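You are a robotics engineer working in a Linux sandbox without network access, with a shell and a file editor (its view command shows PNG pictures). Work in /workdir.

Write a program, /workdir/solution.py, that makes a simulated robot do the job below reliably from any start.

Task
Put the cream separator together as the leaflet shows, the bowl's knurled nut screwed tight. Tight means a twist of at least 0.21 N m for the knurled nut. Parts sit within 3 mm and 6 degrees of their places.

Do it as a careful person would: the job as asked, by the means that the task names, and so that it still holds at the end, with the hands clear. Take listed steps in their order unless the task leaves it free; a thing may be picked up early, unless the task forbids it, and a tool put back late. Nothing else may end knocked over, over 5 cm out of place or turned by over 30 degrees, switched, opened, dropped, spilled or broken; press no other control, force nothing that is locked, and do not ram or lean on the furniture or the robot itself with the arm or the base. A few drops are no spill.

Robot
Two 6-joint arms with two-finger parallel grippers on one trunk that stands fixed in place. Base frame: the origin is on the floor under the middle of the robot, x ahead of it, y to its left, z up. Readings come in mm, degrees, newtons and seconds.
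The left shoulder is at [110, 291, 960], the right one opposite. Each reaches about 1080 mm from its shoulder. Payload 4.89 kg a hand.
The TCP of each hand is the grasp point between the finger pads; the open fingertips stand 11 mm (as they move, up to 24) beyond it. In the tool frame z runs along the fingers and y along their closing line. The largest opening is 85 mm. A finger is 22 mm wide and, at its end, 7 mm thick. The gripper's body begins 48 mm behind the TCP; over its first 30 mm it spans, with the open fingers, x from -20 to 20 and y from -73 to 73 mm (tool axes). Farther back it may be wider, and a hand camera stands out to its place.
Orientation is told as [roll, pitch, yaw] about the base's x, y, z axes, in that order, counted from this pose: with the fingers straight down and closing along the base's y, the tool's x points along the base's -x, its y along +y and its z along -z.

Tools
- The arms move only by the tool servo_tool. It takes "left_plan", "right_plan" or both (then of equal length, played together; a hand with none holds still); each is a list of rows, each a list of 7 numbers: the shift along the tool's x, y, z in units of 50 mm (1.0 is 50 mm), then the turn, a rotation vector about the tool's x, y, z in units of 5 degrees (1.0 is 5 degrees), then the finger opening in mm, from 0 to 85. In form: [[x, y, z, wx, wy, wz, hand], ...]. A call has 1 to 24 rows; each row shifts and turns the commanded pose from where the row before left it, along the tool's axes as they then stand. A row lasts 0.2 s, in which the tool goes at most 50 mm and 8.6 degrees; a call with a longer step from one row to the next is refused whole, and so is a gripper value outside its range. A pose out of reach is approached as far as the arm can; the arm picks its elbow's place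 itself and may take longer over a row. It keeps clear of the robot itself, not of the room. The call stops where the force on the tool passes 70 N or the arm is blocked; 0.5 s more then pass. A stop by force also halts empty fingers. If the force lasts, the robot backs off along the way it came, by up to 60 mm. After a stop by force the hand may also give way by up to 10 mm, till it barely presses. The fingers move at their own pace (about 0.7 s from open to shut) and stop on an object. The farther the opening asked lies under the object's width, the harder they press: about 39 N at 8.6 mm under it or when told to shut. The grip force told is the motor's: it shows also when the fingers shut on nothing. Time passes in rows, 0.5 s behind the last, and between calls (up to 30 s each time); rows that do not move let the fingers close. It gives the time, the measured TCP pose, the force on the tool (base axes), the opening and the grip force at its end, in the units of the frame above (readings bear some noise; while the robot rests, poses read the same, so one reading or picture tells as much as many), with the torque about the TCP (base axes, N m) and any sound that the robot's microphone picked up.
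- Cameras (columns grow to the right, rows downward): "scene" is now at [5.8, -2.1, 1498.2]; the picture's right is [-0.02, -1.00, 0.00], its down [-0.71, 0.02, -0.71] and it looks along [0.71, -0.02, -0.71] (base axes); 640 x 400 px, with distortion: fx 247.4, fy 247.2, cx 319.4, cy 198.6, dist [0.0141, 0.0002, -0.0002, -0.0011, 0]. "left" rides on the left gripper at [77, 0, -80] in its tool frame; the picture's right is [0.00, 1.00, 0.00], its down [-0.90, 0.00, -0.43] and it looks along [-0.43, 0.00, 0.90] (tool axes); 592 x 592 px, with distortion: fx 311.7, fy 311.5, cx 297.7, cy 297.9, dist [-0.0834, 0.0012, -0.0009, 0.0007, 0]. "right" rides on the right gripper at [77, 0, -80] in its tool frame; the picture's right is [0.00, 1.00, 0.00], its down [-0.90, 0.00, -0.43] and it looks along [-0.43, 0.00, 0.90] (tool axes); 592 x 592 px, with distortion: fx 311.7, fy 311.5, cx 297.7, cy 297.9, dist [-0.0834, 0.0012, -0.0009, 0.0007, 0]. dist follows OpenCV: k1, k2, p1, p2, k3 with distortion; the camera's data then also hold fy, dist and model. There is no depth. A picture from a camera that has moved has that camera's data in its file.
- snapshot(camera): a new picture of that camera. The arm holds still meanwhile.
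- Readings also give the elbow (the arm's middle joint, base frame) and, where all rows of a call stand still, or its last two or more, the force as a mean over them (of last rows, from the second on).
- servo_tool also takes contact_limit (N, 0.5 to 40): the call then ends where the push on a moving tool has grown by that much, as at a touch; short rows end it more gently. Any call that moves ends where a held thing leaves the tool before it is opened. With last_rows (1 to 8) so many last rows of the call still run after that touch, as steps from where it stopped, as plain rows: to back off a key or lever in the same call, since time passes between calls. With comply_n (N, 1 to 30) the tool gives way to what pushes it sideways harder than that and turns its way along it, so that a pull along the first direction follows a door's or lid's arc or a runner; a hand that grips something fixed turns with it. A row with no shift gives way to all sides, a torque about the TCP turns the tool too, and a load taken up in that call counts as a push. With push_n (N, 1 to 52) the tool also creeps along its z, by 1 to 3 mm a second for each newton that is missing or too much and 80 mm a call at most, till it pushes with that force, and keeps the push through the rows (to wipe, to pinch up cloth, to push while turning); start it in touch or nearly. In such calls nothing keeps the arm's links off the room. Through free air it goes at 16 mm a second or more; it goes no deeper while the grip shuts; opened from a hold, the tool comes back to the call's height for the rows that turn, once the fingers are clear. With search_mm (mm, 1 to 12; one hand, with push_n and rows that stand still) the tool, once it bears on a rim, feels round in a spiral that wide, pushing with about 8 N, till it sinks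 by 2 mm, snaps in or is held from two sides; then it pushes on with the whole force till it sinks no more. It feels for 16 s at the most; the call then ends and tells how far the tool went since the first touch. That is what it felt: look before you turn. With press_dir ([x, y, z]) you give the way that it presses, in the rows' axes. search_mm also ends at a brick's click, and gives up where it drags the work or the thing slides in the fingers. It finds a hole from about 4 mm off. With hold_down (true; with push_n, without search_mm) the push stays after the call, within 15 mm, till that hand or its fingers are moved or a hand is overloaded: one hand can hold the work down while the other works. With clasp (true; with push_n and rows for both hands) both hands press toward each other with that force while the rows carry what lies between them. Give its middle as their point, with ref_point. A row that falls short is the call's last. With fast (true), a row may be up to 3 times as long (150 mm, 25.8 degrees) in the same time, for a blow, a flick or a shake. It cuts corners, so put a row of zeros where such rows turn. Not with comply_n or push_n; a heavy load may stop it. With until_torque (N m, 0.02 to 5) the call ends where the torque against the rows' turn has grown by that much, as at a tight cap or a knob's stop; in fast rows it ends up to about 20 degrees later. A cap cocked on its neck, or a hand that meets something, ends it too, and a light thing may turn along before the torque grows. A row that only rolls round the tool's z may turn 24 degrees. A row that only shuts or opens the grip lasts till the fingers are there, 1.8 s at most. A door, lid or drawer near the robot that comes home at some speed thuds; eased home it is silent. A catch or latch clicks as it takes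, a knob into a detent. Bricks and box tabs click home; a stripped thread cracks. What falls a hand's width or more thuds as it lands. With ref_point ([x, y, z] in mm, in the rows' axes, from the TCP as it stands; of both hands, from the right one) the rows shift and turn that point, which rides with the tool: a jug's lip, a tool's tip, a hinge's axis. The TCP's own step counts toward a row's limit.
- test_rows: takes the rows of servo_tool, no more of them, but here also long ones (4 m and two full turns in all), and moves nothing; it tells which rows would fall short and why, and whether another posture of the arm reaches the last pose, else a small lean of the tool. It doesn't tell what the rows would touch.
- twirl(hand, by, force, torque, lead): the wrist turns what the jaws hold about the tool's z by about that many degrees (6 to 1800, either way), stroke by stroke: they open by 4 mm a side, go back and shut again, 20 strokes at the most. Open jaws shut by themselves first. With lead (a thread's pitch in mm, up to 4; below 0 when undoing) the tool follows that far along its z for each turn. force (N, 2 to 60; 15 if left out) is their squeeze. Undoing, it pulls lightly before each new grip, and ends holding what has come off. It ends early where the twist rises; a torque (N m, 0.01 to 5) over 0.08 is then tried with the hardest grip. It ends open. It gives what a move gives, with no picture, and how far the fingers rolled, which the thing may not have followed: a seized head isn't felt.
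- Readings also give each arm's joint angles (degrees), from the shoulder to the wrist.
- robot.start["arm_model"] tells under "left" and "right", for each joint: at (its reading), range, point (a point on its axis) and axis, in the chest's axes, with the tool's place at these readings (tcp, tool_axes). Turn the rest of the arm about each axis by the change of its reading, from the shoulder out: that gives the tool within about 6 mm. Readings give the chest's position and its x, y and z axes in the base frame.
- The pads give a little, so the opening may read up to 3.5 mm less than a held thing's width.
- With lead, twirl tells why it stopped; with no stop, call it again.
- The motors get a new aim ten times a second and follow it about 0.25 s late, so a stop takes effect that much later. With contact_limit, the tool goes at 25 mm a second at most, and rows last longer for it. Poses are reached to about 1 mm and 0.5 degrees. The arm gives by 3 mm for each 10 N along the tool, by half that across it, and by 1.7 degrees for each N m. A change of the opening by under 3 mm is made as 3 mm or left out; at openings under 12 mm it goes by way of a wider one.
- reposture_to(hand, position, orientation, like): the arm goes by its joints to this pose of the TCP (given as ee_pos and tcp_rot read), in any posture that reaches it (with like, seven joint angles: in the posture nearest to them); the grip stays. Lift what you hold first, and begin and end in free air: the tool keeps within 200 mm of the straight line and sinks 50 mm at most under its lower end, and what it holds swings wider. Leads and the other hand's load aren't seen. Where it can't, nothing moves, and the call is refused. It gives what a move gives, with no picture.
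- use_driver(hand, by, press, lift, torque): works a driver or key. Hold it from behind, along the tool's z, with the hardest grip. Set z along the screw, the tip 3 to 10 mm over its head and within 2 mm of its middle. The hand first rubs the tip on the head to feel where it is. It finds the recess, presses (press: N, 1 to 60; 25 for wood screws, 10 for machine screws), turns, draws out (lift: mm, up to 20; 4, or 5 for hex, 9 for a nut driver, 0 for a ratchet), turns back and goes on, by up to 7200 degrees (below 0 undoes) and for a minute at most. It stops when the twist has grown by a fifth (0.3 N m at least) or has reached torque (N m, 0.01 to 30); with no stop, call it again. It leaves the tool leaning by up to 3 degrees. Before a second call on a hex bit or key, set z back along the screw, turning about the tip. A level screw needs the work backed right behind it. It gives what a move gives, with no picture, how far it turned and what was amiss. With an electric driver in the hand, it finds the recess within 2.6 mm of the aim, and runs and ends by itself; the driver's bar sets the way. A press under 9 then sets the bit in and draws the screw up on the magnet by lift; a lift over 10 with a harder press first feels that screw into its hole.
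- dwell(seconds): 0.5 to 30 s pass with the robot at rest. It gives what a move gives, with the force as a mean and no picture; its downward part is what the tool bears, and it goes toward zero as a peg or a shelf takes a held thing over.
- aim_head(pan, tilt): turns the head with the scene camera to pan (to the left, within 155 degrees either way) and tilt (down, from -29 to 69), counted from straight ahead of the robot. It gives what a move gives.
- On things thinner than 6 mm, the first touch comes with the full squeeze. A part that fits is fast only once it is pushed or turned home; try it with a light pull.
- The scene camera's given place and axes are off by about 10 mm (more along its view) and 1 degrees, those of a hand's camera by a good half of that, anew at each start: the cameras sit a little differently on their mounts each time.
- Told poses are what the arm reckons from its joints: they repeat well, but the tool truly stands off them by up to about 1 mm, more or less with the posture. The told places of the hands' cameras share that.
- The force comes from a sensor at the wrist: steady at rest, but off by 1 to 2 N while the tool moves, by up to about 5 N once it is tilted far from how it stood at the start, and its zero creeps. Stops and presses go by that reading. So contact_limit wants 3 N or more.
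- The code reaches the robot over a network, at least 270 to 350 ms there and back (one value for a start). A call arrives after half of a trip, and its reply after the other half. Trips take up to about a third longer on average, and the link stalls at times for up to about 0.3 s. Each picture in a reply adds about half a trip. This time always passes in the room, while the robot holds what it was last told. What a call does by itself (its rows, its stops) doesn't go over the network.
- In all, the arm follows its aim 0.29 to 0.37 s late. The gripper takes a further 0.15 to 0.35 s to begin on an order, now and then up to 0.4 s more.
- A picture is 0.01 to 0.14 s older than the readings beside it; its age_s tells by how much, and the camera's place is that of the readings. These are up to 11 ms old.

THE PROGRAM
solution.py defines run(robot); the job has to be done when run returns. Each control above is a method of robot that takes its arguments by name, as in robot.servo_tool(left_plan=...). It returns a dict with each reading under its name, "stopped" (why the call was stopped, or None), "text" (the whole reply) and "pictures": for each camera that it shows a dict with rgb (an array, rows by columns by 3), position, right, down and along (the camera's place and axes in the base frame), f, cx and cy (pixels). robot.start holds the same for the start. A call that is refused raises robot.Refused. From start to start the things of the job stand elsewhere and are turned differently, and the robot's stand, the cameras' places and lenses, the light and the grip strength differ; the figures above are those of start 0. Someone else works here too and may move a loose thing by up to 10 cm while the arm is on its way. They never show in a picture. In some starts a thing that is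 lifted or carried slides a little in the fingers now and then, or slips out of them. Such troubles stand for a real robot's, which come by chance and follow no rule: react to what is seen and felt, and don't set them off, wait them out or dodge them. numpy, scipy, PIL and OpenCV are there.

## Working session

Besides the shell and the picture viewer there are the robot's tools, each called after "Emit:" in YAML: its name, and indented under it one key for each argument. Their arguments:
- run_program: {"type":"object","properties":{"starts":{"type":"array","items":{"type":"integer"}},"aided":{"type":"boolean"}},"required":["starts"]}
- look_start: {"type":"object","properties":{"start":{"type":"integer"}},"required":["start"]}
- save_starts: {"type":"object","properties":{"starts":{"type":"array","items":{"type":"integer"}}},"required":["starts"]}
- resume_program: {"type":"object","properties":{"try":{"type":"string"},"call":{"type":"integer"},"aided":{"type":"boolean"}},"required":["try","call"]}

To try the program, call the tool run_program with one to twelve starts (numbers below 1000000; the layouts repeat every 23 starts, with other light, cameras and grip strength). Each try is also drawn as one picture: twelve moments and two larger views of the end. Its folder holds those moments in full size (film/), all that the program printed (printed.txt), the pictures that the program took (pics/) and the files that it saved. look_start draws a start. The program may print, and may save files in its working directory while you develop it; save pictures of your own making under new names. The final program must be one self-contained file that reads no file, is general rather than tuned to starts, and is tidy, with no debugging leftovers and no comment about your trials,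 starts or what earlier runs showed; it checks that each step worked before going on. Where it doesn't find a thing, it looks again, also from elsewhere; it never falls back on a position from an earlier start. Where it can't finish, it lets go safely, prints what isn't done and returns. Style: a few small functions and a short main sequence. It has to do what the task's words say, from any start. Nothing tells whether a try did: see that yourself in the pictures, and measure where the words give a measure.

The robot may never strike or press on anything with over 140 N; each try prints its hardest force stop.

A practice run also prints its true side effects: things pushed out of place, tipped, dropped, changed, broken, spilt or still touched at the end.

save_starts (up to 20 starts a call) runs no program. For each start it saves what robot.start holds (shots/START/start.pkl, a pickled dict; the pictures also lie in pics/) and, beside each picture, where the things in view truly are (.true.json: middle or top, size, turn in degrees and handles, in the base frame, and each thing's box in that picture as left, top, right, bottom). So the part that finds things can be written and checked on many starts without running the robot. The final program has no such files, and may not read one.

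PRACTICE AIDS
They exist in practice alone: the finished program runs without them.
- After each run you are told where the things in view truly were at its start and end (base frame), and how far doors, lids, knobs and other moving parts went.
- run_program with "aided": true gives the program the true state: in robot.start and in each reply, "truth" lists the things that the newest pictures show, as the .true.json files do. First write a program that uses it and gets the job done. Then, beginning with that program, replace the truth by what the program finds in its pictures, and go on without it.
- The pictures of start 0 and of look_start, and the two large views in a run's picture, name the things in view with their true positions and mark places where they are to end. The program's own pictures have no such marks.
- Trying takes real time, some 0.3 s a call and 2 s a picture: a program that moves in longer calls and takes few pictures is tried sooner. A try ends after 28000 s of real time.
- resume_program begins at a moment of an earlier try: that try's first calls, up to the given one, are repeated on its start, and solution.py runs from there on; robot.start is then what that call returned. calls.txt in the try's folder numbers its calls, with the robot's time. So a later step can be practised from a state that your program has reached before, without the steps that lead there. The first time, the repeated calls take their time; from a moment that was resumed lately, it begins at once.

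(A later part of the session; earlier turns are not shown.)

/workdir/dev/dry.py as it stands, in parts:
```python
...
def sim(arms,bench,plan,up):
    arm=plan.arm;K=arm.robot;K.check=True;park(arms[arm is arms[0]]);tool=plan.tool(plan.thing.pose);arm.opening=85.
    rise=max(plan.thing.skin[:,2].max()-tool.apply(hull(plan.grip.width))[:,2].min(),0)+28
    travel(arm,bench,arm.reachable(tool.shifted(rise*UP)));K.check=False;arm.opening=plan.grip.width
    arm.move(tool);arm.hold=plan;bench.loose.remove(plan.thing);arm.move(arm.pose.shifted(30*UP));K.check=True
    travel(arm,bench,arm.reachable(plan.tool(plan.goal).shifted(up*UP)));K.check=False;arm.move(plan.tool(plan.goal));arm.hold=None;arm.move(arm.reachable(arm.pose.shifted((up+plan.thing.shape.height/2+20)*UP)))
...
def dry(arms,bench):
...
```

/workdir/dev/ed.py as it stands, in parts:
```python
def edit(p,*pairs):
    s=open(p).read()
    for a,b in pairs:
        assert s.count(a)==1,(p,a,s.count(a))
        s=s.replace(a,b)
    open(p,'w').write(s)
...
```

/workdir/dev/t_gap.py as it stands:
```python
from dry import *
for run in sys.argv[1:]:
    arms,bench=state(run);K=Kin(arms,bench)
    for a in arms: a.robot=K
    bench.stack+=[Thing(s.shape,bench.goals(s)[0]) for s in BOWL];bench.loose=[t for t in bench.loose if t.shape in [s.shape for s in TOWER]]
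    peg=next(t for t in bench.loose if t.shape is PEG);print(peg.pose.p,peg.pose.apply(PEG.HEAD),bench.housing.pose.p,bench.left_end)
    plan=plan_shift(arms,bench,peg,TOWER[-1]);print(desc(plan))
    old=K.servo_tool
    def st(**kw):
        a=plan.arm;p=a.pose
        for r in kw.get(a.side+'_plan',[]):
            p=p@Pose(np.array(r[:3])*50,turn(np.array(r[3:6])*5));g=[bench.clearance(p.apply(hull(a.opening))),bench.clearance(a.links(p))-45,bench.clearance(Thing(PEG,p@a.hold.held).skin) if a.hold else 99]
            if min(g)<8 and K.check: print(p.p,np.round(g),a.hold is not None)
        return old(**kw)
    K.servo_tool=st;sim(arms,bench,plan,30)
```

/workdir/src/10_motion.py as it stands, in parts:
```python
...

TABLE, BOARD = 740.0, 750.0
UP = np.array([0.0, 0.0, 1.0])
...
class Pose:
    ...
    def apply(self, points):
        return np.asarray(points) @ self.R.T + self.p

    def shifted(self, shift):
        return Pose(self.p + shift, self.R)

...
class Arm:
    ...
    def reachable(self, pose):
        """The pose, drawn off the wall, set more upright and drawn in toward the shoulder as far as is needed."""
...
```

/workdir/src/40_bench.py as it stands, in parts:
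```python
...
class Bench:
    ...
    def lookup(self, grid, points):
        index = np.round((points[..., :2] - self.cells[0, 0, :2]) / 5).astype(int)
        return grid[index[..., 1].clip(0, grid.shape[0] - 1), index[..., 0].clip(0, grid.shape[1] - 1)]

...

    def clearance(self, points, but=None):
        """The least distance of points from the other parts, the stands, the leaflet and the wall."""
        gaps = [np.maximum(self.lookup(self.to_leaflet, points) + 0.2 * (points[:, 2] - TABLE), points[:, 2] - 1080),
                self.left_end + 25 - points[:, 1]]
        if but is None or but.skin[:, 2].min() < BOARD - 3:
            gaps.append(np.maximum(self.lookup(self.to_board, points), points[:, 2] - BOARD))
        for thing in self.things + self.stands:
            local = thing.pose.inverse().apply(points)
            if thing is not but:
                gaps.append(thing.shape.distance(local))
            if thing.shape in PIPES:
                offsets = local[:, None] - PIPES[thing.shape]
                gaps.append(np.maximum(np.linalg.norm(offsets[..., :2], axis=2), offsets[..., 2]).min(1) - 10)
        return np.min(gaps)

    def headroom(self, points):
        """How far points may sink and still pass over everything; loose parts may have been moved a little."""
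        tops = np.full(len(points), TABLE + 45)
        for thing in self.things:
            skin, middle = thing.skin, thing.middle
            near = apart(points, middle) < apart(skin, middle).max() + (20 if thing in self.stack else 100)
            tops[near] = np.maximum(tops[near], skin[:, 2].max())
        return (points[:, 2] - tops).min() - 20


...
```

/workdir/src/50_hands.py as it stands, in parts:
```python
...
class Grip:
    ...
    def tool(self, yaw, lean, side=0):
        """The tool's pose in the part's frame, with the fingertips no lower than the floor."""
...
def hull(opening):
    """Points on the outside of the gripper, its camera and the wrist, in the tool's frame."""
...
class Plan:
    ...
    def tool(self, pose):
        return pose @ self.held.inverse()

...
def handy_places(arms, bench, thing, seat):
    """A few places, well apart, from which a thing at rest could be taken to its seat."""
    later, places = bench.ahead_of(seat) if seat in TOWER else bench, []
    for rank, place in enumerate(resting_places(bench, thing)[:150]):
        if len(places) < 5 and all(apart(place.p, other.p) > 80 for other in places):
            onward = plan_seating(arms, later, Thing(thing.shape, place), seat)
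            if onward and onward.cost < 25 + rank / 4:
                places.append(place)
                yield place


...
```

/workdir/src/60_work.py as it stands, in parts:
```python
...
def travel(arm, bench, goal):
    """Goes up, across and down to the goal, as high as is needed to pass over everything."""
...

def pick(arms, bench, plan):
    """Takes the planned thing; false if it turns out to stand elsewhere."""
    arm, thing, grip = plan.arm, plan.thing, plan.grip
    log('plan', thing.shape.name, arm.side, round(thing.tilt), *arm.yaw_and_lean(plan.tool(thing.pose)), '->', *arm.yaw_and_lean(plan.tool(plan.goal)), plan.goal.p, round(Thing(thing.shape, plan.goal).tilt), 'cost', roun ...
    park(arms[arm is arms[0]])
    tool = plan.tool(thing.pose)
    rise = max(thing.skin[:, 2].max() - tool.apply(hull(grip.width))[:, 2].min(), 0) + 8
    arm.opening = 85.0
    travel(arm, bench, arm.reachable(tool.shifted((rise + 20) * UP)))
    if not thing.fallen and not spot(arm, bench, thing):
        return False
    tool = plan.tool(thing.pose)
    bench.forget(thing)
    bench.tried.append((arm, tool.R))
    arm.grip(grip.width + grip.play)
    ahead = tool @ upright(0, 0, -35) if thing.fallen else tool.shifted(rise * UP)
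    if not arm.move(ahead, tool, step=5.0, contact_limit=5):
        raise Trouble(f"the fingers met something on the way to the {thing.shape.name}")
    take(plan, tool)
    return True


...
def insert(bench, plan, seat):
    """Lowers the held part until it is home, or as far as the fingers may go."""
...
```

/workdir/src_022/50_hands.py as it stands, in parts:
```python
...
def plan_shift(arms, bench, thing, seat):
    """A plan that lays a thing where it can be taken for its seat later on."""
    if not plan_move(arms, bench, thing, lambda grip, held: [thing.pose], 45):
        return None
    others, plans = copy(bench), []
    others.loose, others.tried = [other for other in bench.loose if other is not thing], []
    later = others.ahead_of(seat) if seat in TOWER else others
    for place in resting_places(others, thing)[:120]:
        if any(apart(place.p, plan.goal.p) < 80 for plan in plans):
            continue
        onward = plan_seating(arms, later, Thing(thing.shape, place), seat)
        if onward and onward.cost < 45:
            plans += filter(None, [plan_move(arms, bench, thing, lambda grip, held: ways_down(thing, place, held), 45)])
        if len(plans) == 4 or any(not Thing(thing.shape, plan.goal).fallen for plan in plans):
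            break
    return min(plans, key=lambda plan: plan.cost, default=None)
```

```bash
cd /workdir && python3 - <<'EOF'
import sys; sys.path.insert(0,'dev')
from ed import *
edit('src/40_bench.py',
('''    def clearance(self, points, but=None):''','''    def off_leaflet(self, points):
        """How far points are in front of the leaflet, which leans back."""
        return self.lookup(self.to_leaflet, points) + 0.2 * (points[:, 2] - TABLE)

    def clearance(self, points, but=None):'''),
('''        gaps = [np.maximum(self.lookup(self.to_leaflet, points) + 0.2 * (points[:, 2] - TABLE), points[:, 2] - 1080),
                self.left_end + 25 - points[:, 1]]
''','''        gaps = [np.maximum(self.off_leaflet(points), points[:, 2] - LEAFLET), self.left_end + 25 - points[:, 1]]
'''),
('''        tops = np.full(len(points), TABLE + 45)
''','''        tops = np.where(self.off_leaflet(points) < 8, LEAFLET, TABLE + 45)
'''))
edit('src/10_motion.py',('TABLE, BOARD = 740.0, 750.0','TABLE, BOARD, LEAFLET = 740.0, 750.0, 1080.0'))
edit('src/60_work.py',
('''def pick(arms''','''def hover(arm, bench, tool, rise):
    """The lowest pose, at least rise mm over the tool's, in which the wide open hand is clear of everything."""
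    poses = [arm.reachable(tool.shifted(z * UP)) for z in np.arange(rise, 300, 10)]
    return next((pose for pose in poses if bench.clearance(pose.apply(hull(85))) > 8), poses[0])


def pick(arms'''),
('travel(arm, bench, arm.reachable(tool.shifted((rise + 20) * UP)))','travel(arm, bench, hover(arm, bench, tool, rise + 20))'))
edit('dev/dry.py',('travel(arm,bench,arm.reachable(tool.shifted(rise*UP)))','travel(arm,bench,hover(arm,bench,tool,rise))'))
EOF
cd dev; sed -i 's/onward.cost < 25 + rank \/ 4/onward.cost < 45/' ../src/50_hands.py; python3 t_gap.py 022_start22 022_start0; sed -i 's/onward.cost < 45/onward.cost < 25 + rank \/ 4/' ../src/50_hands.py
grep -h -A1 "^FOUND" ../runs/022_start{0,11,13,14,15,17,20,22,4,9,10}/log.txt | grep -v "^--" | paste - - | cut -c1-200 | uniq | awk '!s[substr($0,1,32)]++' | head -70
```

```text
[874.71  81.09 746.06] [976.66  39.81 747.2 ] [749.97  -0.56 740.  ] 648.0
peg:l y-22 l15>15 c33
[807.95 109.39 746.06] [698.01 112.67 747.2 ] [750.15  -0.4  740.  ] 648.0
peg:r y-2 l0>0 c28
FOUND rubber seal [([768.4, 127.7, 742.0], 0)] cpu 14	TRUE [([767.0, 128.0, 754.0], 177, 133.0)]
FOUND rubber seal [([766.7, 127.4, 750.0], 0)] cpu 12	TRUE [([767.0, 128.0, 754.0], 177, 133.0)]
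FOUND rubber seal [([766.3, 127.4, 750.0], 0)] cpu 12	TRUE [([767.0, 128.0, 754.0], 177, 133.0)]
FOUND rubber seal [([768.5, 132.7, 742.0], 0)] cpu 14	TRUE [([766.0, 128.0, 754.0], 177, 133.0)]
FOUND rubber seal [([766.5, 127.6, 750.0], 0)] cpu 12	TRUE [([766.0, 128.0, 754.0], 177, 133.0)]
FOUND rubber seal [([770.2, 129.1, 742.0], 0)] cpu 15	TRUE [([766.0, 128.0, 754.0], 177, 133.0)]
FOUND rubber seal [([766.6, 127.6, 750.0], 0)] cpu 7	TRUE [([766.0, 128.0, 754.0], 177, 133.0)]
FOUND cone disc [([659.9, 117.0, 748.3], 178), ([740.0, 267.7, 770.8], 0)] cpu 8	TRUE [([655.0, 182.0, 800.0], 0, -90.0), ([655.0, 268.0, 771.0], 0, -90.0), ([654.0, 353.0, 771.0], 0, -90.0), ([751.0,
FOUND cone disc [([658.7, 489.3, 747.8], 178), ([740.0, 267.7, 770.8], 0)] cpu 9	TRUE [([658.0, 489.0, 749.0], 180, -131.0), ([656.0, 264.0, 771.0], 0, -89.0), ([655.0, 349.0, 771.0], 0, -89.0), ([751
FOUND cone disc [([800.9, 480.7, 748.7], 180), ([740.0, 267.7, 770.8], 0)] cpu 9	TRUE [([658.0, 489.0, 749.0], 180, -131.0), ([656.0, 264.0, 771.0], 0, -89.0), ([655.0, 349.0, 771.0], 0, -89.0), ([751
FOUND cone disc [([779.5, 478.7, 748.0], 178), ([740.0, 267.7, 770.8], 0)] cpu 10	TRUE [([658.0, 489.0, 749.0], 180, -131.0), ([656.0, 264.0, 771.0], 0, -89.0), ([655.0, 349.0, 771.0], 0, -89.0), ([75
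FOUND cone disc [([779.3, 479.0, 748.2], 178), ([740.0, 267.7, 770.8], 0)] cpu 11	TRUE [([658.0, 489.0, 749.0], 180, -131.0), ([656.0, 264.0, 771.0], 0, -89.0), ([655.0, 349.0, 771.0], 0, -89.0), ([75
FOUND cone disc [([781.5, 485.1, 748.1], 178), ([740.0, 267.7, 770.8], 0)] cpu 11	TRUE [([782.0, 485.0, 749.0], 180, -144.0), ([656.0, 264.0, 771.0], 0, -89.0), ([655.0, 349.0, 771.0], 0, -89.0), ([75
FOUND cone disc [([845.4, 430.1, 748.7], 180), ([740.0, 267.7, 770.8], 0)] cpu 10	TRUE [([845.0, 430.0, 749.0], 180, -30.0), ([656.0, 264.0, 771.0], 0, -89.0), ([655.0, 349.0, 771.0], 0, -89.0), ([751
FOUND cone disc [([844.6, 431.7, 749.0], 179), ([740.0, 267.7, 770.8], 0)] cpu 11	TRUE [([845.0, 432.0, 749.0], 180, 64.0), ([657.0, 264.0, 771.0], 0, -89.0), ([655.0, 350.0, 771.0], 0, -89.0), ([751.
FOUND cone disc [([839.3, 437.9, 748.7], 179), ([740.0, 267.7, 770.8], 0)] cpu 11	TRUE [([839.0, 438.0, 749.0], 180, 178.0), ([657.0, 264.0, 771.0], 0, -89.0), ([655.0, 350.0, 771.0], 0, -89.0), ([751
FOUND necked top disc [([831.1, 59.9, 758.1], 117)] cpu 7	TRUE [([828.0, 182.0, 778.0], 0, -89.0)]
FOUND necked top disc [([831.2, 60.1, 758.1], 117)] cpu 7	TRUE [([828.0, 182.0, 778.0], 0, -89.0)]
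FOUND necked top disc [([831.3, 60.1, 758.2], 117)] cpu 6	TRUE [([828.0, 182.0, 778.0], 0, -89.0)]
FOUND bowl hood [([805.8, 232.3, 786.3], 15)] cpu 12	TRUE [([871.0, 494.0, 768.0], 0, 143.0)]
FOUND bowl hood [([800.0, 517.3, 768.5], 0)] cpu 2	TRUE [([800.0, 517.0, 768.0], 0, -103.0)]
FOUND knurled nut [([877.6, 164.9, 753.2], 25)] cpu 7	TRUE []
FOUND knurled nut [([881.1, 479.7, 746.2], 0)] cpu 1	TRUE []
FOUND bowl base [([733.4, 89.1, 781.5], 0)] cpu 2	TRUE [([734.0, 90.0, 781.0], 0, 151.0)]
FOUND rubber seal [([836.3, 251.3, 766.0], 0)] cpu 1	TRUE [([836.0, 252.0, 766.0], 0, -90.0)]
FOUND cone disc [([726.2, 137.1, 758.4], 179), ([663.6, 171.9, 770.8], 0)] cpu 13	TRUE [([666.0, 170.0, 773.0], 31, -91.0), ([666.0, 257.0, 771.0], 0, -91.0), ([667.0, 342.0, 771.0], 0, -91.0), ([727.
FOUND cone disc [([663.6, 171.9, 770.8], 0), ([751.0, 254.8, 770.8], 0)] cpu 3	TRUE [([666.0, 170.0, 773.0], 31, -91.0), ([666.0, 257.0, 771.0], 0, -91.0), ([667.0, 342.0, 771.0], 0, -91.0), ([799.0, 
FOUND cone disc [([665.7, 170.0, 772.0], 32), ([751.0, 254.8, 770.8], 0)] cpu 11	TRUE [([666.0, 170.0, 773.0], 31, -91.0), ([666.0, 257.0, 771.0], 0, -91.0), ([667.0, 342.0, 771.0], 0, -91.0), ([799.0
FOUND cone disc [([751.0, 254.8, 770.8], 0), ([665.3, 256.0, 770.8], 0)] cpu 3	TRUE [([680.0, 438.0, 749.0], 0, -35.0), ([666.0, 257.0, 771.0], 0, -91.0), ([667.0, 342.0, 771.0], 0, -91.0), ([799.0, -
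FOUND cone disc [([684.9, 218.4, 756.8], 0), ([797.8, -418.0, 748.8], 0)] cpu 13	TRUE [([680.0, 438.0, 749.0], 0, -35.0), ([685.0, 219.0, 759.0], 0, -11.0), ([667.0, 342.0, 771.0], 0, -91.0), ([799.0,
FOUND cone disc [([686.2, 218.4, 756.8], 0), ([797.8, -418.0, 748.8], 0)] cpu 12	TRUE [([680.0, 438.0, 749.0], 0, -35.0), ([686.0, 219.0, 759.0], 0, -12.0), ([667.0, 342.0, 771.0], 0, -91.0), ([799.0,
FOUND cone disc [([685.8, 218.0, 756.8], 0), ([797.8, -418.0, 748.8], 0)] cpu 9	TRUE [([680.0, 438.0, 749.0], 0, -35.0), ([686.0, 219.0, 759.0], 0, -13.0), ([667.0, 342.0, 771.0], 0, -91.0), ([799.0, 
FOUND cone disc [([686.0, 217.4, 756.8], 0), ([797.8, -418.0, 748.8], 0)] cpu 11	TRUE [([680.0, 438.0, 749.0], 0, -35.0), ([686.0, 218.0, 759.0], 0, -14.0), ([667.0, 342.0, 771.0], 0, -91.0), ([799.0,
FOUND cone disc [([686.1, 217.6, 756.8], 0), ([797.8, -418.0, 748.8], 0)] cpu 10	TRUE [([680.0, 438.0, 749.0], 0, -35.0), ([686.0, 218.0, 759.0], 0, -14.0), ([667.0, 342.0, 771.0], 0, -91.0), ([799.0,
FOUND cone disc [([686.6, 217.1, 756.8], 0), ([797.8, -418.0, 748.8], 0)] cpu 9	TRUE [([680.0, 438.0, 749.0], 0, -35.0), ([687.0, 218.0, 759.0], 0, -16.0), ([667.0, 342.0, 771.0], 0, -91.0), ([799.0, 
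FOUND necked top disc [([842.9, 90.5, 756.2], 180)] cpu 10	TRUE [([843.0, 91.0, 756.0], 180, 98.0)]
FOUND knurled nut [([886.2, -27.5, 746.2], 0)] cpu 1	TRUE []
FOUND knurled nut [([864.0, -204.4, 740.9], 122)] cpu 7	TRUE []
FOUND knurled nut [([863.9, -204.8, 741.0], 121)] cpu 7	TRUE []
FOUND knurled nut [([862.6, -206.0, 743.0], 122)] cpu 6	TRUE []
FOUND knurled nut [([863.0, -206.0, 742.8], 121)] cpu 6	TRUE []
FOUND knurled nut [([862.6, -205.2, 743.3], 124)] cpu 21	TRUE []
FOUND knurled nut [([861.2, -208.2, 744.0], 114)] cpu 6	TRUE []
FOUND knurled nut [([860.3, -207.5, 745.0], 68)] cpu 5	TRUE []
FOUND knurled nut [([862.5, -207.7, 742.8], 113)] cpu 5	TRUE []
FOUND skim milk spout [([646.0, -148.4, 777.0], 0)] cpu 3	TRUE [([646.0, -189.0, 777.0], 0, 91.0)]
FOUND skim milk spout [([714.8, -215.0, 777.0], 0)] cpu 3	TRUE [([716.0, -256.0, 777.0], 0, 92.0)]
FOUND cream spout [([859.6, -101.5, 765.0], 0)] cpu 2	TRUE [([891.0, -127.0, 765.0], 0, -39.0)]
FOUND float chamber [([663.0, -414.7, 763.6], 0)] cpu 1	TRUE [([663.0, -416.0, 763.0], 0, -38.0)]
FOUND float [([901.3, 51.1, 756.0], 0)] cpu 1	TRUE [([902.0, 50.0, 756.0], 0, -102.0)]
FOUND milk tank [([868.9, -354.7, 791.4], 0)] cpu 3	TRUE [([869.0, -356.0, 791.0], 0, -57.0)]
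FOUND tap peg [([900.9, 158.5, 753.1], 83)] cpu 4	TRUE [([900.0, 161.0, 747.0], 89, 116.0)]
FOUND tap peg [([905.3, 161.9, 746.7], 89)] cpu 2	TRUE [([905.0, 164.0, 747.0], 89, 117.0)]
FOUND tap peg [([859.9, 245.2, 746.7], 89)] cpu 1	TRUE [([862.0, 243.0, 756.0], 98, -82.0)]
FOUND tap peg [([862.8, 243.9, 746.7], 89)] cpu 2	TRUE [([862.0, 243.0, 756.0], 98, -82.0)]
FOUND tap peg [([853.0, 71.0, 753.1], 83)] cpu 4	TRUE [([852.0, 73.0, 754.0], 82, -83.0)]
FOUND tap peg [([960.5, 46.5, 746.7], 89)] cpu 3	TRUE [([960.0, 49.0, 747.0], 89, 87.0)]
FOUND skim milk spout [([629.9, -183.4, 777.0], 0)] cpu 3	TRUE [([637.0, -223.0, 777.0], 0, 99.0)]
FOUND cream spout [([1028.0, -171.8, 765.0], 0)] cpu 2	TRUE [([990.0, -181.0, 765.0], 0, -167.0)]
FOUND float [([867.7, -281.7, 756.0], 0)] cpu 1	TRUE [([868.0, -282.0, 756.0], 0, -170.0)]
FOUND tap peg [] cpu 26	TRUE [([730.0, 9.0, 990.0], 98, 115.0)]
FOUND tap peg [] cpu 21	TRUE [([730.0, 9.0, 990.0], 98, 115.0)]
FOUND tap peg [] cpu 18	TRUE [([730.0, 9.0, 990.0], 98, 115.0)]
FOUND tap peg [] cpu 31	TRUE [([730.0, 9.0, 990.0], 98, 115.0)]
FOUND tap peg [] cpu 22	TRUE [([730.0, 9.0, 990.0], 98, 115.0)]
FOUND bowl base [([873.9, 317.2, 761.4], 109)] cpu 18	TRUE [([874.0, 318.0, 761.0], 109, 98.0)]
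FOUND bowl base [] cpu 39	TRUE [([663.0, 540.0, 762.0], 110, 32.0)]
FOUND bowl base [] cpu 54	TRUE [([663.0, 540.0, 762.0], 110, 32.0)]
FOUND bowl base [] cpu 37	TRUE [([663.0, 540.0, 762.0], 110, 32.0)]
FOUND bowl base [] cpu 36	TRUE [([663.0, 540.0, 762.0], 110, 32.0)]
```

```bash
cd /workdir && ls && cat build.sh res.sh && wc -l src/*.py && cat dev/exp.py && cat dev/hook.py
```

```text
__pycache__
build.sh
dev
pics
res.sh
runs
shots
solution.py
src
src_021
src_022
start0
tab.py
#!/bin/bash
cd /workdir
if [ "$1" = dev ]; then cat src/*.py dev/hook.py dev/exp.py > solution.py; else cat src/*.py | grep -v '#DBG$' > solution.py; fi
python3 -m py_compile solution.py
#!/bin/bash
# res.sh RUNPREFIX CALL : build dev to resume from that state ; res.sh : fresh
cd /workdir
if [ -n "$1" ]; then p=$(ls -d /workdir/runs/$1*/state_$(printf %04d $2).pkl); sed -i "1s|.*|RESUME = '$p'|" dev/exp.py; else sed -i "1s|.*|RESUME = None|" dev/exp.py; fi
head -1 dev/exp.py; ./build.sh dev
  236 src/10_motion.py
  156 src/20_shapes.py
  351 src/30_vision.py
  361 src/40_bench.py
  254 src/50_hands.py
  308 src/60_work.py
  190 src/90_main.py
 1856 total
RESUME = None
SURVEY_ONLY = False
LAB = True
_run, _survey, _persist, _travel, _leaflet, _find = run, survey, persist, travel, leaflet, find
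_count = [0, 0]
_drop = {'due': None}
def survey(arms):
    robot = arms[0].robot
    if RESUME:
        robot.n = int(RESUME[-8:-4]); state = load_state(robot, RESUME); arms[:] = state[0]; bench = state[1]
        _count[1] = state[2]
        for arm in arms: arm.read(robot.start)
        return bench
    bench = _survey(arms)
    log([a.mount for a in arms], bench.facing)
    log([(t.shape.name, t.pose.p[:2].round(1).tolist()) for t in bench.loose])
    save_state(robot, (arms, bench, 0), 'survey')
    if SURVEY_ONLY: raise Trouble(f'survey {len(bench.loose)} {bench.facing:.1f}')
    return bench
def leaflet():
    steps = _leaflet()
    if LAB and _drop['mode'] == 'bowl':
        BOWL[8].height = 853.4
        steps = steps[:4] + steps[8:11]
    if LAB and _drop['mode'] == 'tower':
        steps = steps[12:]
    return steps
def travel(arm, bench, goal):
    if not (arm.hold and _drop['due']): return _travel(arm, bench, goal)
    share, _drop['due'], whole = _drop['due'], None, arm.follow
    def follow(way, **kw):
        far = np.cumsum([np.linalg.norm(b.p - a.p) for a, b in zip([arm.pose] + way, way)])
        k = max(int(np.searchsorted(far, share * far[-1])), 1); shut = arm.opening
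        if k > 2: whole(way[:k - 2])
        arm.opening = arm.hold.grip.width + 24
        whole(way[max(k - 2, 0):k + 1]); log('DROP', arm.hold.thing.shape.name, round(share, 2), arm.hold.carried.middle)
        arm.grip(shut)
        return False
    arm.follow = follow
    try: _travel(arm, bench, goal)
    finally: del arm.follow
def find(arms, bench, shape):
    n = arms[0].robot.n; t0 = time.process_time(); things = _find(arms, bench, shape)
    if arms[0].robot.n > n:
        log('FOUND', shape.name, [(t.middle.round(1).tolist(), round(t.tilt)) for t in things[:2]], 'cpu', round(time.process_time() - t0))
        log('TRUE', [(t['centre'], t['tilt'], t['yaw']) for t in arms[0].robot.seen.get(shape.name, [])])
        save_state(arms[0].robot, (arms, bench, _count[0] - 1), 'found')
    return things
def persist(step, arms, bench, *details):
    _count[0] += 1
    if _count[0] <= _count[1]: return
    n = arms[0].robot.n
    if LAB and step is install and not RESUME and _drop['mode'] != 'none' and _drop['rng'].random() < _drop['p']: _drop['due'] = _drop['rng'].uniform(0.1, 0.97)
    try: _persist(step, arms, bench, *details)
    except Trouble:
        if not LAB or step is not install or details[0].shape in (BASE, SKIM, CREAM, CHAMBER, TANK): raise
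        log('=== FAILED', details[0].shape.name); print('FAILED', details[0].shape.name); recover(arms, bench)
        if details[0].shape is DISC: COUNTS[DISC] -= max(bench.missing(DISC), 0)
    if arms[0].robot.n > n: save_state(arms[0].robot, (arms, bench, _count[0]), step.__name__ + ' ' + ' '.join(d.shape.name for d in details))
def run(robot):
    seed = int(abs(robot.start['left_ee_pos'][0] * 10) + abs(robot.start['right_ee_pos'][1] * 10))
    _drop.update(rng=np.random.default_rng(seed), mode=('bowl', 'tower')[seed % 2], p=0.8)
    if RESUME and LAB: _drop['mode'] = open(os.path.dirname(RESUME) + '/log.txt').readline().split()[1]
    log('MODE', _drop['mode'])
    try: _run(Spy(robot))
    except Exception as e: log(traceback.format_exc()); print('CRASH', repr(e))


import pickle, io, json, os, sys, time, traceback
np.set_printoptions(precision=2, suppress=True, linewidth=200)
_LOG = open('log.txt', 'a')
def log(*a): print(*a, file=_LOG, flush=True)
class Spy:
    def __init__(s, robot, n=0): s.r = robot; s.start = robot.start; s.Refused = robot.Refused; s.n = n; s.last = dict(robot.start); s.seen = {}
    def __getattr__(s, name):
        def call(**kw):
            r = getattr(s.r, name)(**kw); s.n += 1
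            side = kw.get('hand') or kw.get('camera') or ('left' if 'left_plan' in kw else 'right')
            if name == 'snapshot':
                p = r['pictures'][side]
                if side != 'scene':
                    pickle.dump((side, {k: v for k, v in p.items() if k != 'rgb'}, cv2.imencode('.png', p['rgb'])[1], {k: v for k, v in s.last.items() if k != 'pictures'}), open(f'v{s.n:04d}.pkl', 'wb'))
                log(f'  #{s.n} snap {side}')
            elif side + '_ee_pos' in r:
                s.last.update(r); o = {k: v for k, v in kw.items() if 'plan' not in k}
                extra = [l[:230] for l in r['text'].split('\n') if not l.startswith(('left', 'right', 'time', 'chest', 'head')) and not (r['stopped'] and r['stopped'][:30] in l)]
                log(f"  #{s.n} {name[:5]} {side[0]} t{r['time']} {r[side+'_ee_pos']} {r[side+'_tcp_rot']} F{r[side+'_force']} M{r[side+'_moment']} w{r[side+'_grip_width']} g{r[side+'_gripper_force']}", o or '', (r['stopped'] or '')[:110], extra or '')
            if r.get('truth') and name == 'snapshot':
                T = r['truth']; T = T['things'] if isinstance(T, dict) else T
                for nm in {t['name'] for t in T}: s.seen[nm] = [t for t in T if t['name'] == nm]
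                with open('truth.txt', 'a') as f: print(json.dumps([s.n, [(t['name'], t.get('centre'), t.get('tilt'), t.get('yaw')) for t in T]]), file=f)
            return r
        return call
class _P(pickle.Pickler):
    def persistent_id(s, o):
        if isinstance(o, Spy): return ('robot',)
        if isinstance(o, Shape): return ('shape', o.name)
        if isinstance(o, type) and globals().get(o.__name__) is o and o.__module__ == Pose.__module__: return ('class', o.__name__)
def save_state(robot, state, tag):
    with open(f'state_{robot.n:04d}.pkl', 'wb') as f: _P(f).dump(state)
    log(f'=== {tag} state at call {robot.n}')
def load_state(robot, path):
    class U(pickle.Unpickler):
        def persistent_load(s, i):
            if i[0] == 'robot': return robot
            if i[0] == 'class': return globals()[i[1]]
            return next(v for v in globals().values() if isinstance(v, Shape) and v.name == i[1])
    return U(open(path, 'rb')).load()
```

```bash
cd /workdir && cat src/10_motion.py src/20_shapes.py
```

```text
"""Assembles the cream separator in the order of its leaflet."""
from contextlib import suppress
from copy import copy
from dataclasses import dataclass, replace
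from itertools import product

import cv2
import numpy as np
from scipy import ndimage
from scipy.optimize import least_squares
from scipy.spatial.transform import Rotation

TABLE, BOARD, LEAFLET = 740.0, 750.0, 1080.0
UP = np.array([0.0, 0.0, 1.0])
FINGERS_DOWN = np.diag([-1.0, 1.0, -1.0])
CAMERA_IN_TOOL = np.array([77.0, 0.0, -80.0])


class Trouble(Exception):
    """A step did not go as planned."""


# ---------------------------------------------------------------- geometry

def turn(vector):
    """Rotation matrix of a rotation vector in degrees."""
    return cv2.Rodrigues(np.radians(np.asarray(vector, float)))[0]


def turn_vector(matrix):
    return Rotation.from_matrix(matrix).as_rotvec(degrees=True)


def wrap(degrees):
    return (degrees + 180.0) % 360.0 - 180.0


def heading(vector):
    return np.degrees(np.arctan2(vector[1], vector[0]))


def towards(degrees):
    return np.array([np.cos(np.radians(degrees)), np.sin(np.radians(degrees)), 0.0])


def unit(vectors):
    return vectors / np.maximum(np.linalg.norm(vectors, axis=-1, keepdims=True), 1e-9)


def angle_between(a, b):
    return np.degrees(np.arctan2(np.linalg.norm(np.cross(a, b)), a @ b))


def apart(a, b):
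    """The distance between places, seen from above."""
    return np.linalg.norm((np.asarray(a)[..., :2] - np.asarray(b)[..., :2]), axis=-1)


def in_chunks(function, items):
    return np.concatenate([function(some) for some in np.array_split(items, len(items) // 1000 + 1)])


def swing(a, b):
    """The least rotation that takes direction a to direction b."""
    return turn(unit(np.cross(a, b)) * angle_between(a, b))


@dataclass
class Pose:
    p: np.ndarray
    R: np.ndarray

    def __matmul__(self, other):
        return Pose(self.p + self.R @ other.p, self.R @ other.R)

    def inverse(self):
        return Pose(-self.R.T @ self.p, self.R.T)

    def apply(self, points):
        return np.asarray(points) @ self.R.T + self.p

    def shifted(self, shift):
        return Pose(self.p + shift, self.R)

    def at_height(self, z):
        return self.shifted((z - self.p[2]) * UP)


def upright(x, y, z, yaw=0.0):
    return Pose(np.array([x, y, z], float), turn(yaw * UP))


def tool_axes(yaw, lean=0.0, roll=0.0):
    """Fingers down, their tips swung by lean away from the camera and by roll along the closing line."""
    return turn(yaw * UP) @ turn([roll, 0, 0]) @ turn([0, -lean, 0]) @ FINGERS_DOWN


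# ---------------------------------------------------------------- arms

class Arm:
    def __init__(self, robot, side):
        self.robot, self.side = robot, side
        self.sign = 1 if side == "left" else -1
        self.base = np.array([60.0, 420.0 * self.sign, 960.0])
        self.mount, self.green, self.hold = np.zeros(6), None, None
        self.left_limit = 470.0
        self.read(robot.start)
        self.opening = min(self.width, 85.0)

    def read(self, reply):
        angles = Rotation.from_euler("xyz", reply[self.side + "_tcp_rot"], degrees=True)
        self.pose = Pose(np.array(reply[self.side + "_ee_pos"], float), angles.as_matrix() @ FINGERS_DOWN)
        self.force = np.array(reply[self.side + "_force"], float) #DBG
        self.width = reply[self.side + "_grip_width"]
        self.reply = reply
        return reply

    def bearing(self, point):
        return heading(np.asarray(point)[:2] - self.base[:2])

    def posture(self, pose):
        """The wrist's middle, the way that the arm points, the wrist's link and the forearm's end, from the base."""
        wrist = pose.p - 242 * pose.R[:, 2] - self.base
        ahead = towards(heading(wrist) + self.sign * np.degrees(np.arcsin(134 / max(np.hypot(*wrist[:2]), 135))))
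        fingers = pose.R[:, 2]
        link = unit(fingers @ ahead * UP - fingers[2] * ahead)
        end = wrist - 100 * link
        return wrist, ahead, link, end @ ahead * ahead + end[2] * UP

    def sway(self, pose):
        """How many degrees more the fingers may lean out of the arm's plane; outward, the hand nears the forearm."""
        outward = np.degrees(np.arcsin(pose.R[:, 2] @ np.cross(UP, self.posture(pose)[1]) * self.sign))
        return min(49 - outward, 63 + outward)

    def spare(self, pose):
        """Roughly how many mm the arm has to spare at this pose; below 0 it cannot take it."""
        wrist, _, link, end = self.posture(pose)
        return min(815 - np.linalg.norm(end), 3 * (168 - angle_between(-link, pose.R[:, 0])), 3 * self.sway(pose),
                   np.hypot(*wrist[:2]) - 250, self.left_limit - 8 - self.base[1] - end[1])

    def links(self, pose):
        """Points along the middle of the forearm and the wrist."""
        wrist, ahead, link, end = self.posture(pose)
        along = np.linalg.norm(end) / 2 + 18
        elbow = along * unit(end) + np.sqrt(max(425 ** 2 - along ** 2, 0)) * unit(end @ ahead * UP - end[2] * ahead)
        joints = elbow, end, wrist - 100 * link, wrist
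        return self.base + np.vstack([np.linspace(a, b, 8) for a, b in zip(joints, joints[1:])])

    def off_wall(self, pose, margin=0.0):
        """The pose, shifted to the right as far as is needed to keep the forearm off the wall."""
        while (excess := self.base[1] + self.posture(pose)[3][1] + margin - self.left_limit) > 0.5:
            pose = pose.shifted([0, -excess, 0])
        return pose

    def reachable(self, pose):
        """The pose, drawn off the wall, set more upright and drawn in toward the shoulder as far as is needed."""
        for _ in range(120):
            pose = self.off_wall(pose, 13)
            if self.sway(pose) < 0:
                pose = Pose(pose.p, turn(unit(np.cross(UP, pose.R[:, 2]))) @ pose.R)
            elif np.linalg.norm(self.posture(pose)[3]) > 809:
                pose = pose.shifted(-4 * towards(self.bearing(pose.p)))
            else:
                break
        return pose

    def column(self, pose, start, end):
        """Poses over a place from one height to another, drawn in as far as the arm's reach asks."""
        way = self.line(pose.at_height(start), pose.at_height(end), 42) if abs(end - start) > 15 else []
        return [self.reachable(other) for other in [pose.at_height(start)] + way]

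    def yaw_and_lean(self, pose):
        """Splits an orientation into a yaw within the wrist's range and the rest."""
        level = swing(pose.R[:, 2], -UP) @ pose.R
        bearing = self.bearing(pose.p - 242 * pose.R[:, 2])
        yaw = bearing + wrap(heading(-level[:, 0]) - bearing)
        return yaw, turn_vector(turn(-yaw * UP) @ pose.R @ FINGERS_DOWN)

    def line(self, start, end, step):
        """Poses along a straight line, eased at both ends."""
        (yaw0, lean0), (yaw1, lean1) = self.yaw_and_lean(start), self.yaw_and_lean(end)
        angle = np.hypot(yaw1 - yaw0, np.linalg.norm(lean1 - lean0))
        count = int(np.ceil(max(np.linalg.norm(end.p - start.p) / step, angle / 7.5, 1)))
        shares = np.cumsum([0.5] + [1.0] * (count - 1) + [0.5]) / count if count > 1 else [1.0]
        return [Pose(start.p + s * (end.p - start.p),
                     turn((yaw0 + s * (yaw1 - yaw0)) * UP) @ turn(lean0 + s * (lean1 - lean0)) @ FINGERS_DOWN)
                for s in shares]

    def send(self, rows, **options):
        plan = [[float(v) for v in row] + [float(self.opening)] for row in rows]
        return self.read(self.robot.servo_tool(**{self.side + "_plan": plan}, **options))

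    def follow(self, waypoints, **options):
        """Goes along poses that lie close together; false if the hand was stopped or fell short."""
        path = [self.pose]
        for waypoint in map(self.off_wall, waypoints + waypoints[-1:]):
            step = path[-1].inverse() @ waypoint
            parts = int(max(np.linalg.norm(step.p) / 48, np.linalg.norm(turn_vector(step.R)) / 8.3)) + 1
            path += [path[-1] @ Pose(step.p * s, turn(turn_vector(step.R) * s)) for s in np.linspace(0, 1, parts + 1)[1:]]
        for first in range(0, len(path) - 1, 24):
            leg = path[first:first + 25]
            steps = [a.inverse() @ b for a, b in zip(leg, leg[1:])]
            self.send([[*(s.p / 50), *(turn_vector(s.R) / 5)] for s in steps], **options)
            if self.reply["stopped"] or np.linalg.norm(self.pose.p - leg[-1].p) > 8:
                return False
        return True

    def move(self, *poses, step=45.0, **options):
        """Goes straight from pose to pose; false if the hand was stopped or fell short."""
        path = [self.pose]
        for pose in poses:
            path += self.line(path[-1], pose, step)
        return self.follow(path[1:], **options)

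    def roam(self, *poses):
        """Like move, through free air, and only as far as the arm reaches."""
        path = [self.pose]
        for pose in poses:
            path += self.line(path[-1], pose, 45)
        return self.follow([self.reachable(pose) for pose in path[1:]])

    def settle(self, pose):
        """Goes to a pose nearby and takes out what is left of the error."""
        for share in (1.0, 0.7, 0.7):
            miss = pose.p - self.pose.p
            if np.linalg.norm(miss[:2]) < 0.55 and abs(miss[2]) < 1:
                break
            if not self.move(pose.shifted((share - 1) * miss), step=10.0, contact_limit=8):
                raise Trouble("the hand has met something")

    def grip(self, opening):
        self.opening = float(np.clip(opening, 0, 85))
        self.send([[0] * 6] * 3)

    def look(self):
        return View(self.robot.snapshot(camera=self.side)["pictures"][self.side], self)


# ---------------------------------------------------------------- the parts

GREEN, GREY, WOOD, GOLD, BLUE, RED, BLACK = range(7)
TINTS = np.array([[0, 0], [0.24, 0.12], [0.52, -0.35], [0.55, -0.9], [-0.25, 0.65], [1.1, 0.05]], np.float32)


def circle(radius, z, count):
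    angles = np.arange(count) * 2 * np.pi / count
    return np.c_[radius * np.cos(angles), radius * np.sin(angles), np.full(count, z)]


class Shape:
    """A turned part: its section as (radius, height) corners, and which of them show as edges."""

    def __init__(self, name, section, edges, colour, patches, rest=TABLE):
        self.name, self.colour, self.rest = name, colour, rest
        self.section = np.array(section, float)
        self.radius, self.height = self.section.max(0)
        self.solid = np.zeros((int(self.height * 4) + 2, int(self.radius * 4) + 2), np.uint8)
        cv2.fillPoly(self.solid, [np.round(self.section * 4).astype(np.int32)], 1)
        underneath = np.maximum.accumulate(self.solid[::-1])[::-1][::2, ::2]
        self.gaps = cv2.distanceTransform(1 - np.pad(underneath, (0, 200)), cv2.DIST_L2, 5) / 2
        self.points = np.vstack([circle(r, z, int(np.clip(2 * r, 24, 90))) for r, z in self.section[edges]])
        self.tangents = unit(np.cross(UP, self.points))
        self.patches = np.vstack([circle(r, z, 12) for r, z in patches])
        self.skin = np.vstack([circle(r, z, 16) for r, z in section] + [np.linspace(0 * UP, self.height * UP, 9)])

    def distance(self, points):
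        """Roughly how far points (in the part's frame) are from the part and from the room under it."""
        spots = np.round(2 * np.c_[points[:, 2], apart(points, 0 * UP)]).astype(int)
        return self.gaps[tuple(spots.clip(0, np.array(self.gaps.shape) - 1).T)]

    def outline(self, eye):
        """Points on the edges that this eye may see, and their tangents."""
        return self.points, self.tangents

    def contains(self, points):
        column = np.round(np.hypot(points[..., 0], points[..., 1]) * 4).astype(int)
        row = np.round(points[..., 2] * 4).astype(int)
        rows, columns = self.solid.shape
        inside = (row >= 0) & (row < rows) & (column < columns)
        return inside & (self.solid[row.clip(0, rows - 1), column.clip(0, columns - 1)] > 0)

    def hides(self, points, eye):
        """Which of these points the part itself hides from the eye (all in its own frame)."""
        depths = np.arange(1.5, 2 * self.radius + self.height, 1.0)[:, None]
        return in_chunks(lambda some: self.contains(some[:, None] + unit(eye - some)[:, None] * depths).any(1), points)


class AllRound(Shape):
    """A part as it shows from any side: with all its corners, and with the lines along its flanks."""

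    def __init__(self, shape):
        corners = shape.section
        sides = [(a, b) for a, b in zip(corners, np.roll(corners, -1, 0)) if a[0] + b[0] and np.hypot(*(b - a)) > 6]
        middles = [(a + b) / 2 + 0.4 * unit(b - a)[::-1] * [1, -1] for a, b in sides]
        super().__init__(shape.name, corners, [1], shape.colour, middles)
        distinct = corners[(corners[:, 0] > 0) & (apart(corners, np.roll(corners, -1, 0)) > 1.5)]
        self.points = np.vstack([circle(r, z, int(30 + r / 2)) for r, z in distinct])
        self.tangents = unit(np.cross(UP, self.points))
        self.flanks = [(a, b) for a, b in sides if b[1] > a[1] + 5]

    def outline(self, eye):
        points, tangents = [self.points], [self.tangents]
        for a, b in self.flanks:
            outward, upward = unit(b - a)
            cosine = (upward * a[0] + outward * (eye[2] - a[1])) / (upward * np.hypot(*eye[:2]) + 1e-6)
            line = np.linspace(a, b, int(np.hypot(*(b - a)) / 2))[1:-1] + 0.4 * np.array([upward, -outward])
            for sign in (-1, 1) if abs(cosine) < 1 else ():
                plane = np.array([towards(heading(eye) + sign * np.degrees(np.arccos(cosine))), UP])
                points.append(line @ plane)
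                tangents.append(np.tile(unit(b - a) @ plane, (len(line), 1)))
        return np.vstack(points), np.vstack(tangents)


class Peg(Shape):
    """The tap peg: its tip at the origin, its shaft along z and the long side of its head along x."""
    HEAD, CORE, ROUND, SHAFT = 110 * UP, np.array([15.7, 4.1, 6.9]), 3.0, 5.75

    def __init__(self):
        super().__init__("tap peg", [(0, 0), (6, 0), (6, 100), (20, 100), (20, 120), (0, 120)], [1], RED, [(0, 0)])
        self.patches = np.array([[5.8 * x, 5.8 * y, z] for x, y, _ in circle(1, 0, 8) for z in range(10, 95, 12)])
        self.skin = np.vstack([self.skin[-9:], self.HEAD + np.array(list(product((-19, 19), (-7, 7), (-10, 10))))])

    def distance(self, points):
        head = np.abs(points - self.HEAD) - self.CORE
        shaft = np.stack([np.hypot(points[..., 0], points[..., 1]) - self.SHAFT, np.abs(points[..., 2] - 55) - 55], -1)
        return np.minimum(*(np.linalg.norm(np.maximum(d, 0), axis=-1) for d in (head, shaft + self.ROUND))) - self.ROUND

    def contains(self, points):
        return self.distance(points) < -0.4

    def outline(self, eye):
        side = unit(np.cross(UP, eye))
        marks = [(sign * self.SHAFT * side + z * UP, UP) for sign in (-1, 1) for z in range(8, 98, 5)]
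        down = unit(np.cross(side, eye - 4 * UP))
        down *= -np.sign(down[2])
        end = self.ROUND * (UP + down) + (self.SHAFT - self.ROUND) * unit(down * [1, 1, 0])
        marks += [(end + k * side, side) for k in np.linspace(-1, 1, 5)]
        for axis, half, count in zip(np.eye(3), self.CORE, (12, 4, 6)):
            across = unit(np.cross(axis, eye - self.HEAD))
            for normal, share in product((across, -across), np.linspace(-0.85, 0.85, count)):
                ridge = self.HEAD + np.sign(normal.round(6)) * self.CORE + self.ROUND * normal
                marks.append((ridge + share * half * axis, axis))
        return tuple(np.array(column) for column in zip(*marks))


HOUSING = Shape("housing", [(0, 0), (88, 0), (88, 15), (66.8, 77), (56, 77), (56, 81), (52, 85.8), (11, 85.8),
                            (11, 93), (5, 93), (5, 110), (0, 115)], [3, 5, 6, 8], RED, [(62, 77)])
BASE = Shape("bowl base", [(6.5, 0), (34, 0), (34, 10), (28, 10), (28.1, 11.4), (11.6, 29.2), (8.8, 29.2), (8.8, 80),
                           (5, 83), (0, 83), (0, 22), (5, 22)], [2, 4, 5, 8], GREY, [(20, 21), (31, 10)])
SEAL = Shape("rubber seal", [(29.8, 2), (32, 0), (33.9, 2), (32, 4)], [0, 2], BLACK, [(32, 3.5)], TABLE + 24)
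DISC = Shape("cone disc", [(27, 0), (28, 0), (28, 1.7), (12.6, 17.5), (9.6, 17.5), (9.6, 16.2), (12.4, 16.2)],
             [2, 3, 4], GREY, [(21, 9)], TABLE + 22)
TOP_DISC = Shape("necked top disc", [(27, 0), (28, 0), (28, 1.7), (12.5, 17.5), (12.5, 33), (9.7, 33), (9.7, 17)],
                 [2, 3, 4, 5], GOLD, [(21, 9)], TABLE + 22)
HOOD = Shape("bowl hood", [(30, 0), (34, 0), (34, 22.3), (17, 39.6), (17, 57), (9.4, 57), (9.4, 38), (30, 20)],
             [2, 3, 4, 5], GREY, [(25, 31), (13, 57)])
NUT = Shape("knurled nut", [(9, 0), (15.8, 0), (15.8, 11.3), (8.8, 12.4)], [1, 2, 3], GOLD, [(12.5, 12)])
SKIM = Shape("skim milk spout", [(58.5, 0), (62, 0), (62, 62.7), (58.7, 62.7), (58.5, 36), (23.5, 74), (23.5, 71),
                                 (58.5, 30)], [1, 2, 3, 5], GREY, [(35, 62), (60, 62)])
CREAM = Shape("cream spout", [(58.5, 0), (62, 0), (62, 50), (58.5, 50), (58.5, 12), (22, 33), (20, 32.5), (58.5, 6)],
              [2, 3, 6], GOLD, [(35, 25), (60, 50)])
CHAMBER = Shape("float chamber", [(0, 0), (56, 0), (56, 6), (62, 6), (62, 10.1), (30, 11.8), (29.2, 47.2), (26.8, 47.2),
                                  (26.8, 11), (0, 11)], [4, 5, 6, 7], GREY, [(45, 11.5), (28, 47.3)])
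FLOAT = Shape("float", [(0, 0), (23, 0), (23, 11.7), (20.2, 15.6), (6.3, 16), (6.3, 30), (5.1, 32), (0, 32)],
              [2, 3, 6], BLUE, [(15, 16)])
TANK = Shape("milk tank", [(0, 0), (25, 0), (25, 12), (42, 14), (79.5, 42), (87.5, 101), (91, 101), (91, 102.8),
                           (84.7, 102.8), (77, 43), (42.9, 15.8), (0, 15)], [7, 8, 9, 10], GREY,
             [(57, 31), (87.5, 103)])
PEG = Peg()
STAND = Shape("stand", [(0, 0), (12.5, 0), (12.5, 37), (8, 43), (0, 43)], [2], WOOD, [(4, 43)])
BAR = Shape("piece of the seal's bar", [(0, 0), (11, 0), (11, 24), (0, 24)], [2], WOOD, [(4, 24)])
COUNTS = {TANK: 1, SKIM: 1, CREAM: 1, CHAMBER: 1, FLOAT: 1, HOOD: 1, BASE: 1, TOP_DISC: 1, SEAL: 1, DISC: 6, NUT: 1,
          PEG: 1}
ALL_ROUND = {shape: shape if shape in (SEAL, PEG) else AllRound(shape) for shape in COUNTS}
PIPES = {SKIM: np.linspace([72, 0, 44.5], [136, 0, 38.5], 9), CREAM: np.linspace([72, 0, 19], [136, 0, 13.5], 9)}
PIPE_RADII = np.linspace(10.3, 8.6, 9)


@dataclass(eq=False)
class Seat:
    """A step of the leaflet: the height of the part's foot when home and when it first enters, and its guide."""
    shape: Shape
    height: float
    entry: float
    guide: Shape = HOUSING
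    yaws: tuple = tuple(range(0, 360, 10))


BOWL = [Seat(BASE, 833, 855), Seat(SEAL, 843, 916), *(Seat(DISC, 847.7 + 2.9 * i, 916) for i in range(6)),
        Seat(TOP_DISC, 865, 916), Seat(HOOD, 847.3, 916), Seat(NUT, 912.8, 916)]
TOWER = [Seat(SKIM, 817.2, 917, yaws=(90,)), Seat(CREAM, 873.1, 917, SKIM, (-90,)), Seat(CHAMBER, 916, 924, CREAM),
         Seat(FLOAT, 927, 964, CHAMBER), Seat(TANK, 951, 964, CHAMBER), Seat(PEG, 967, 990, TANK, (-90, 90))]
```

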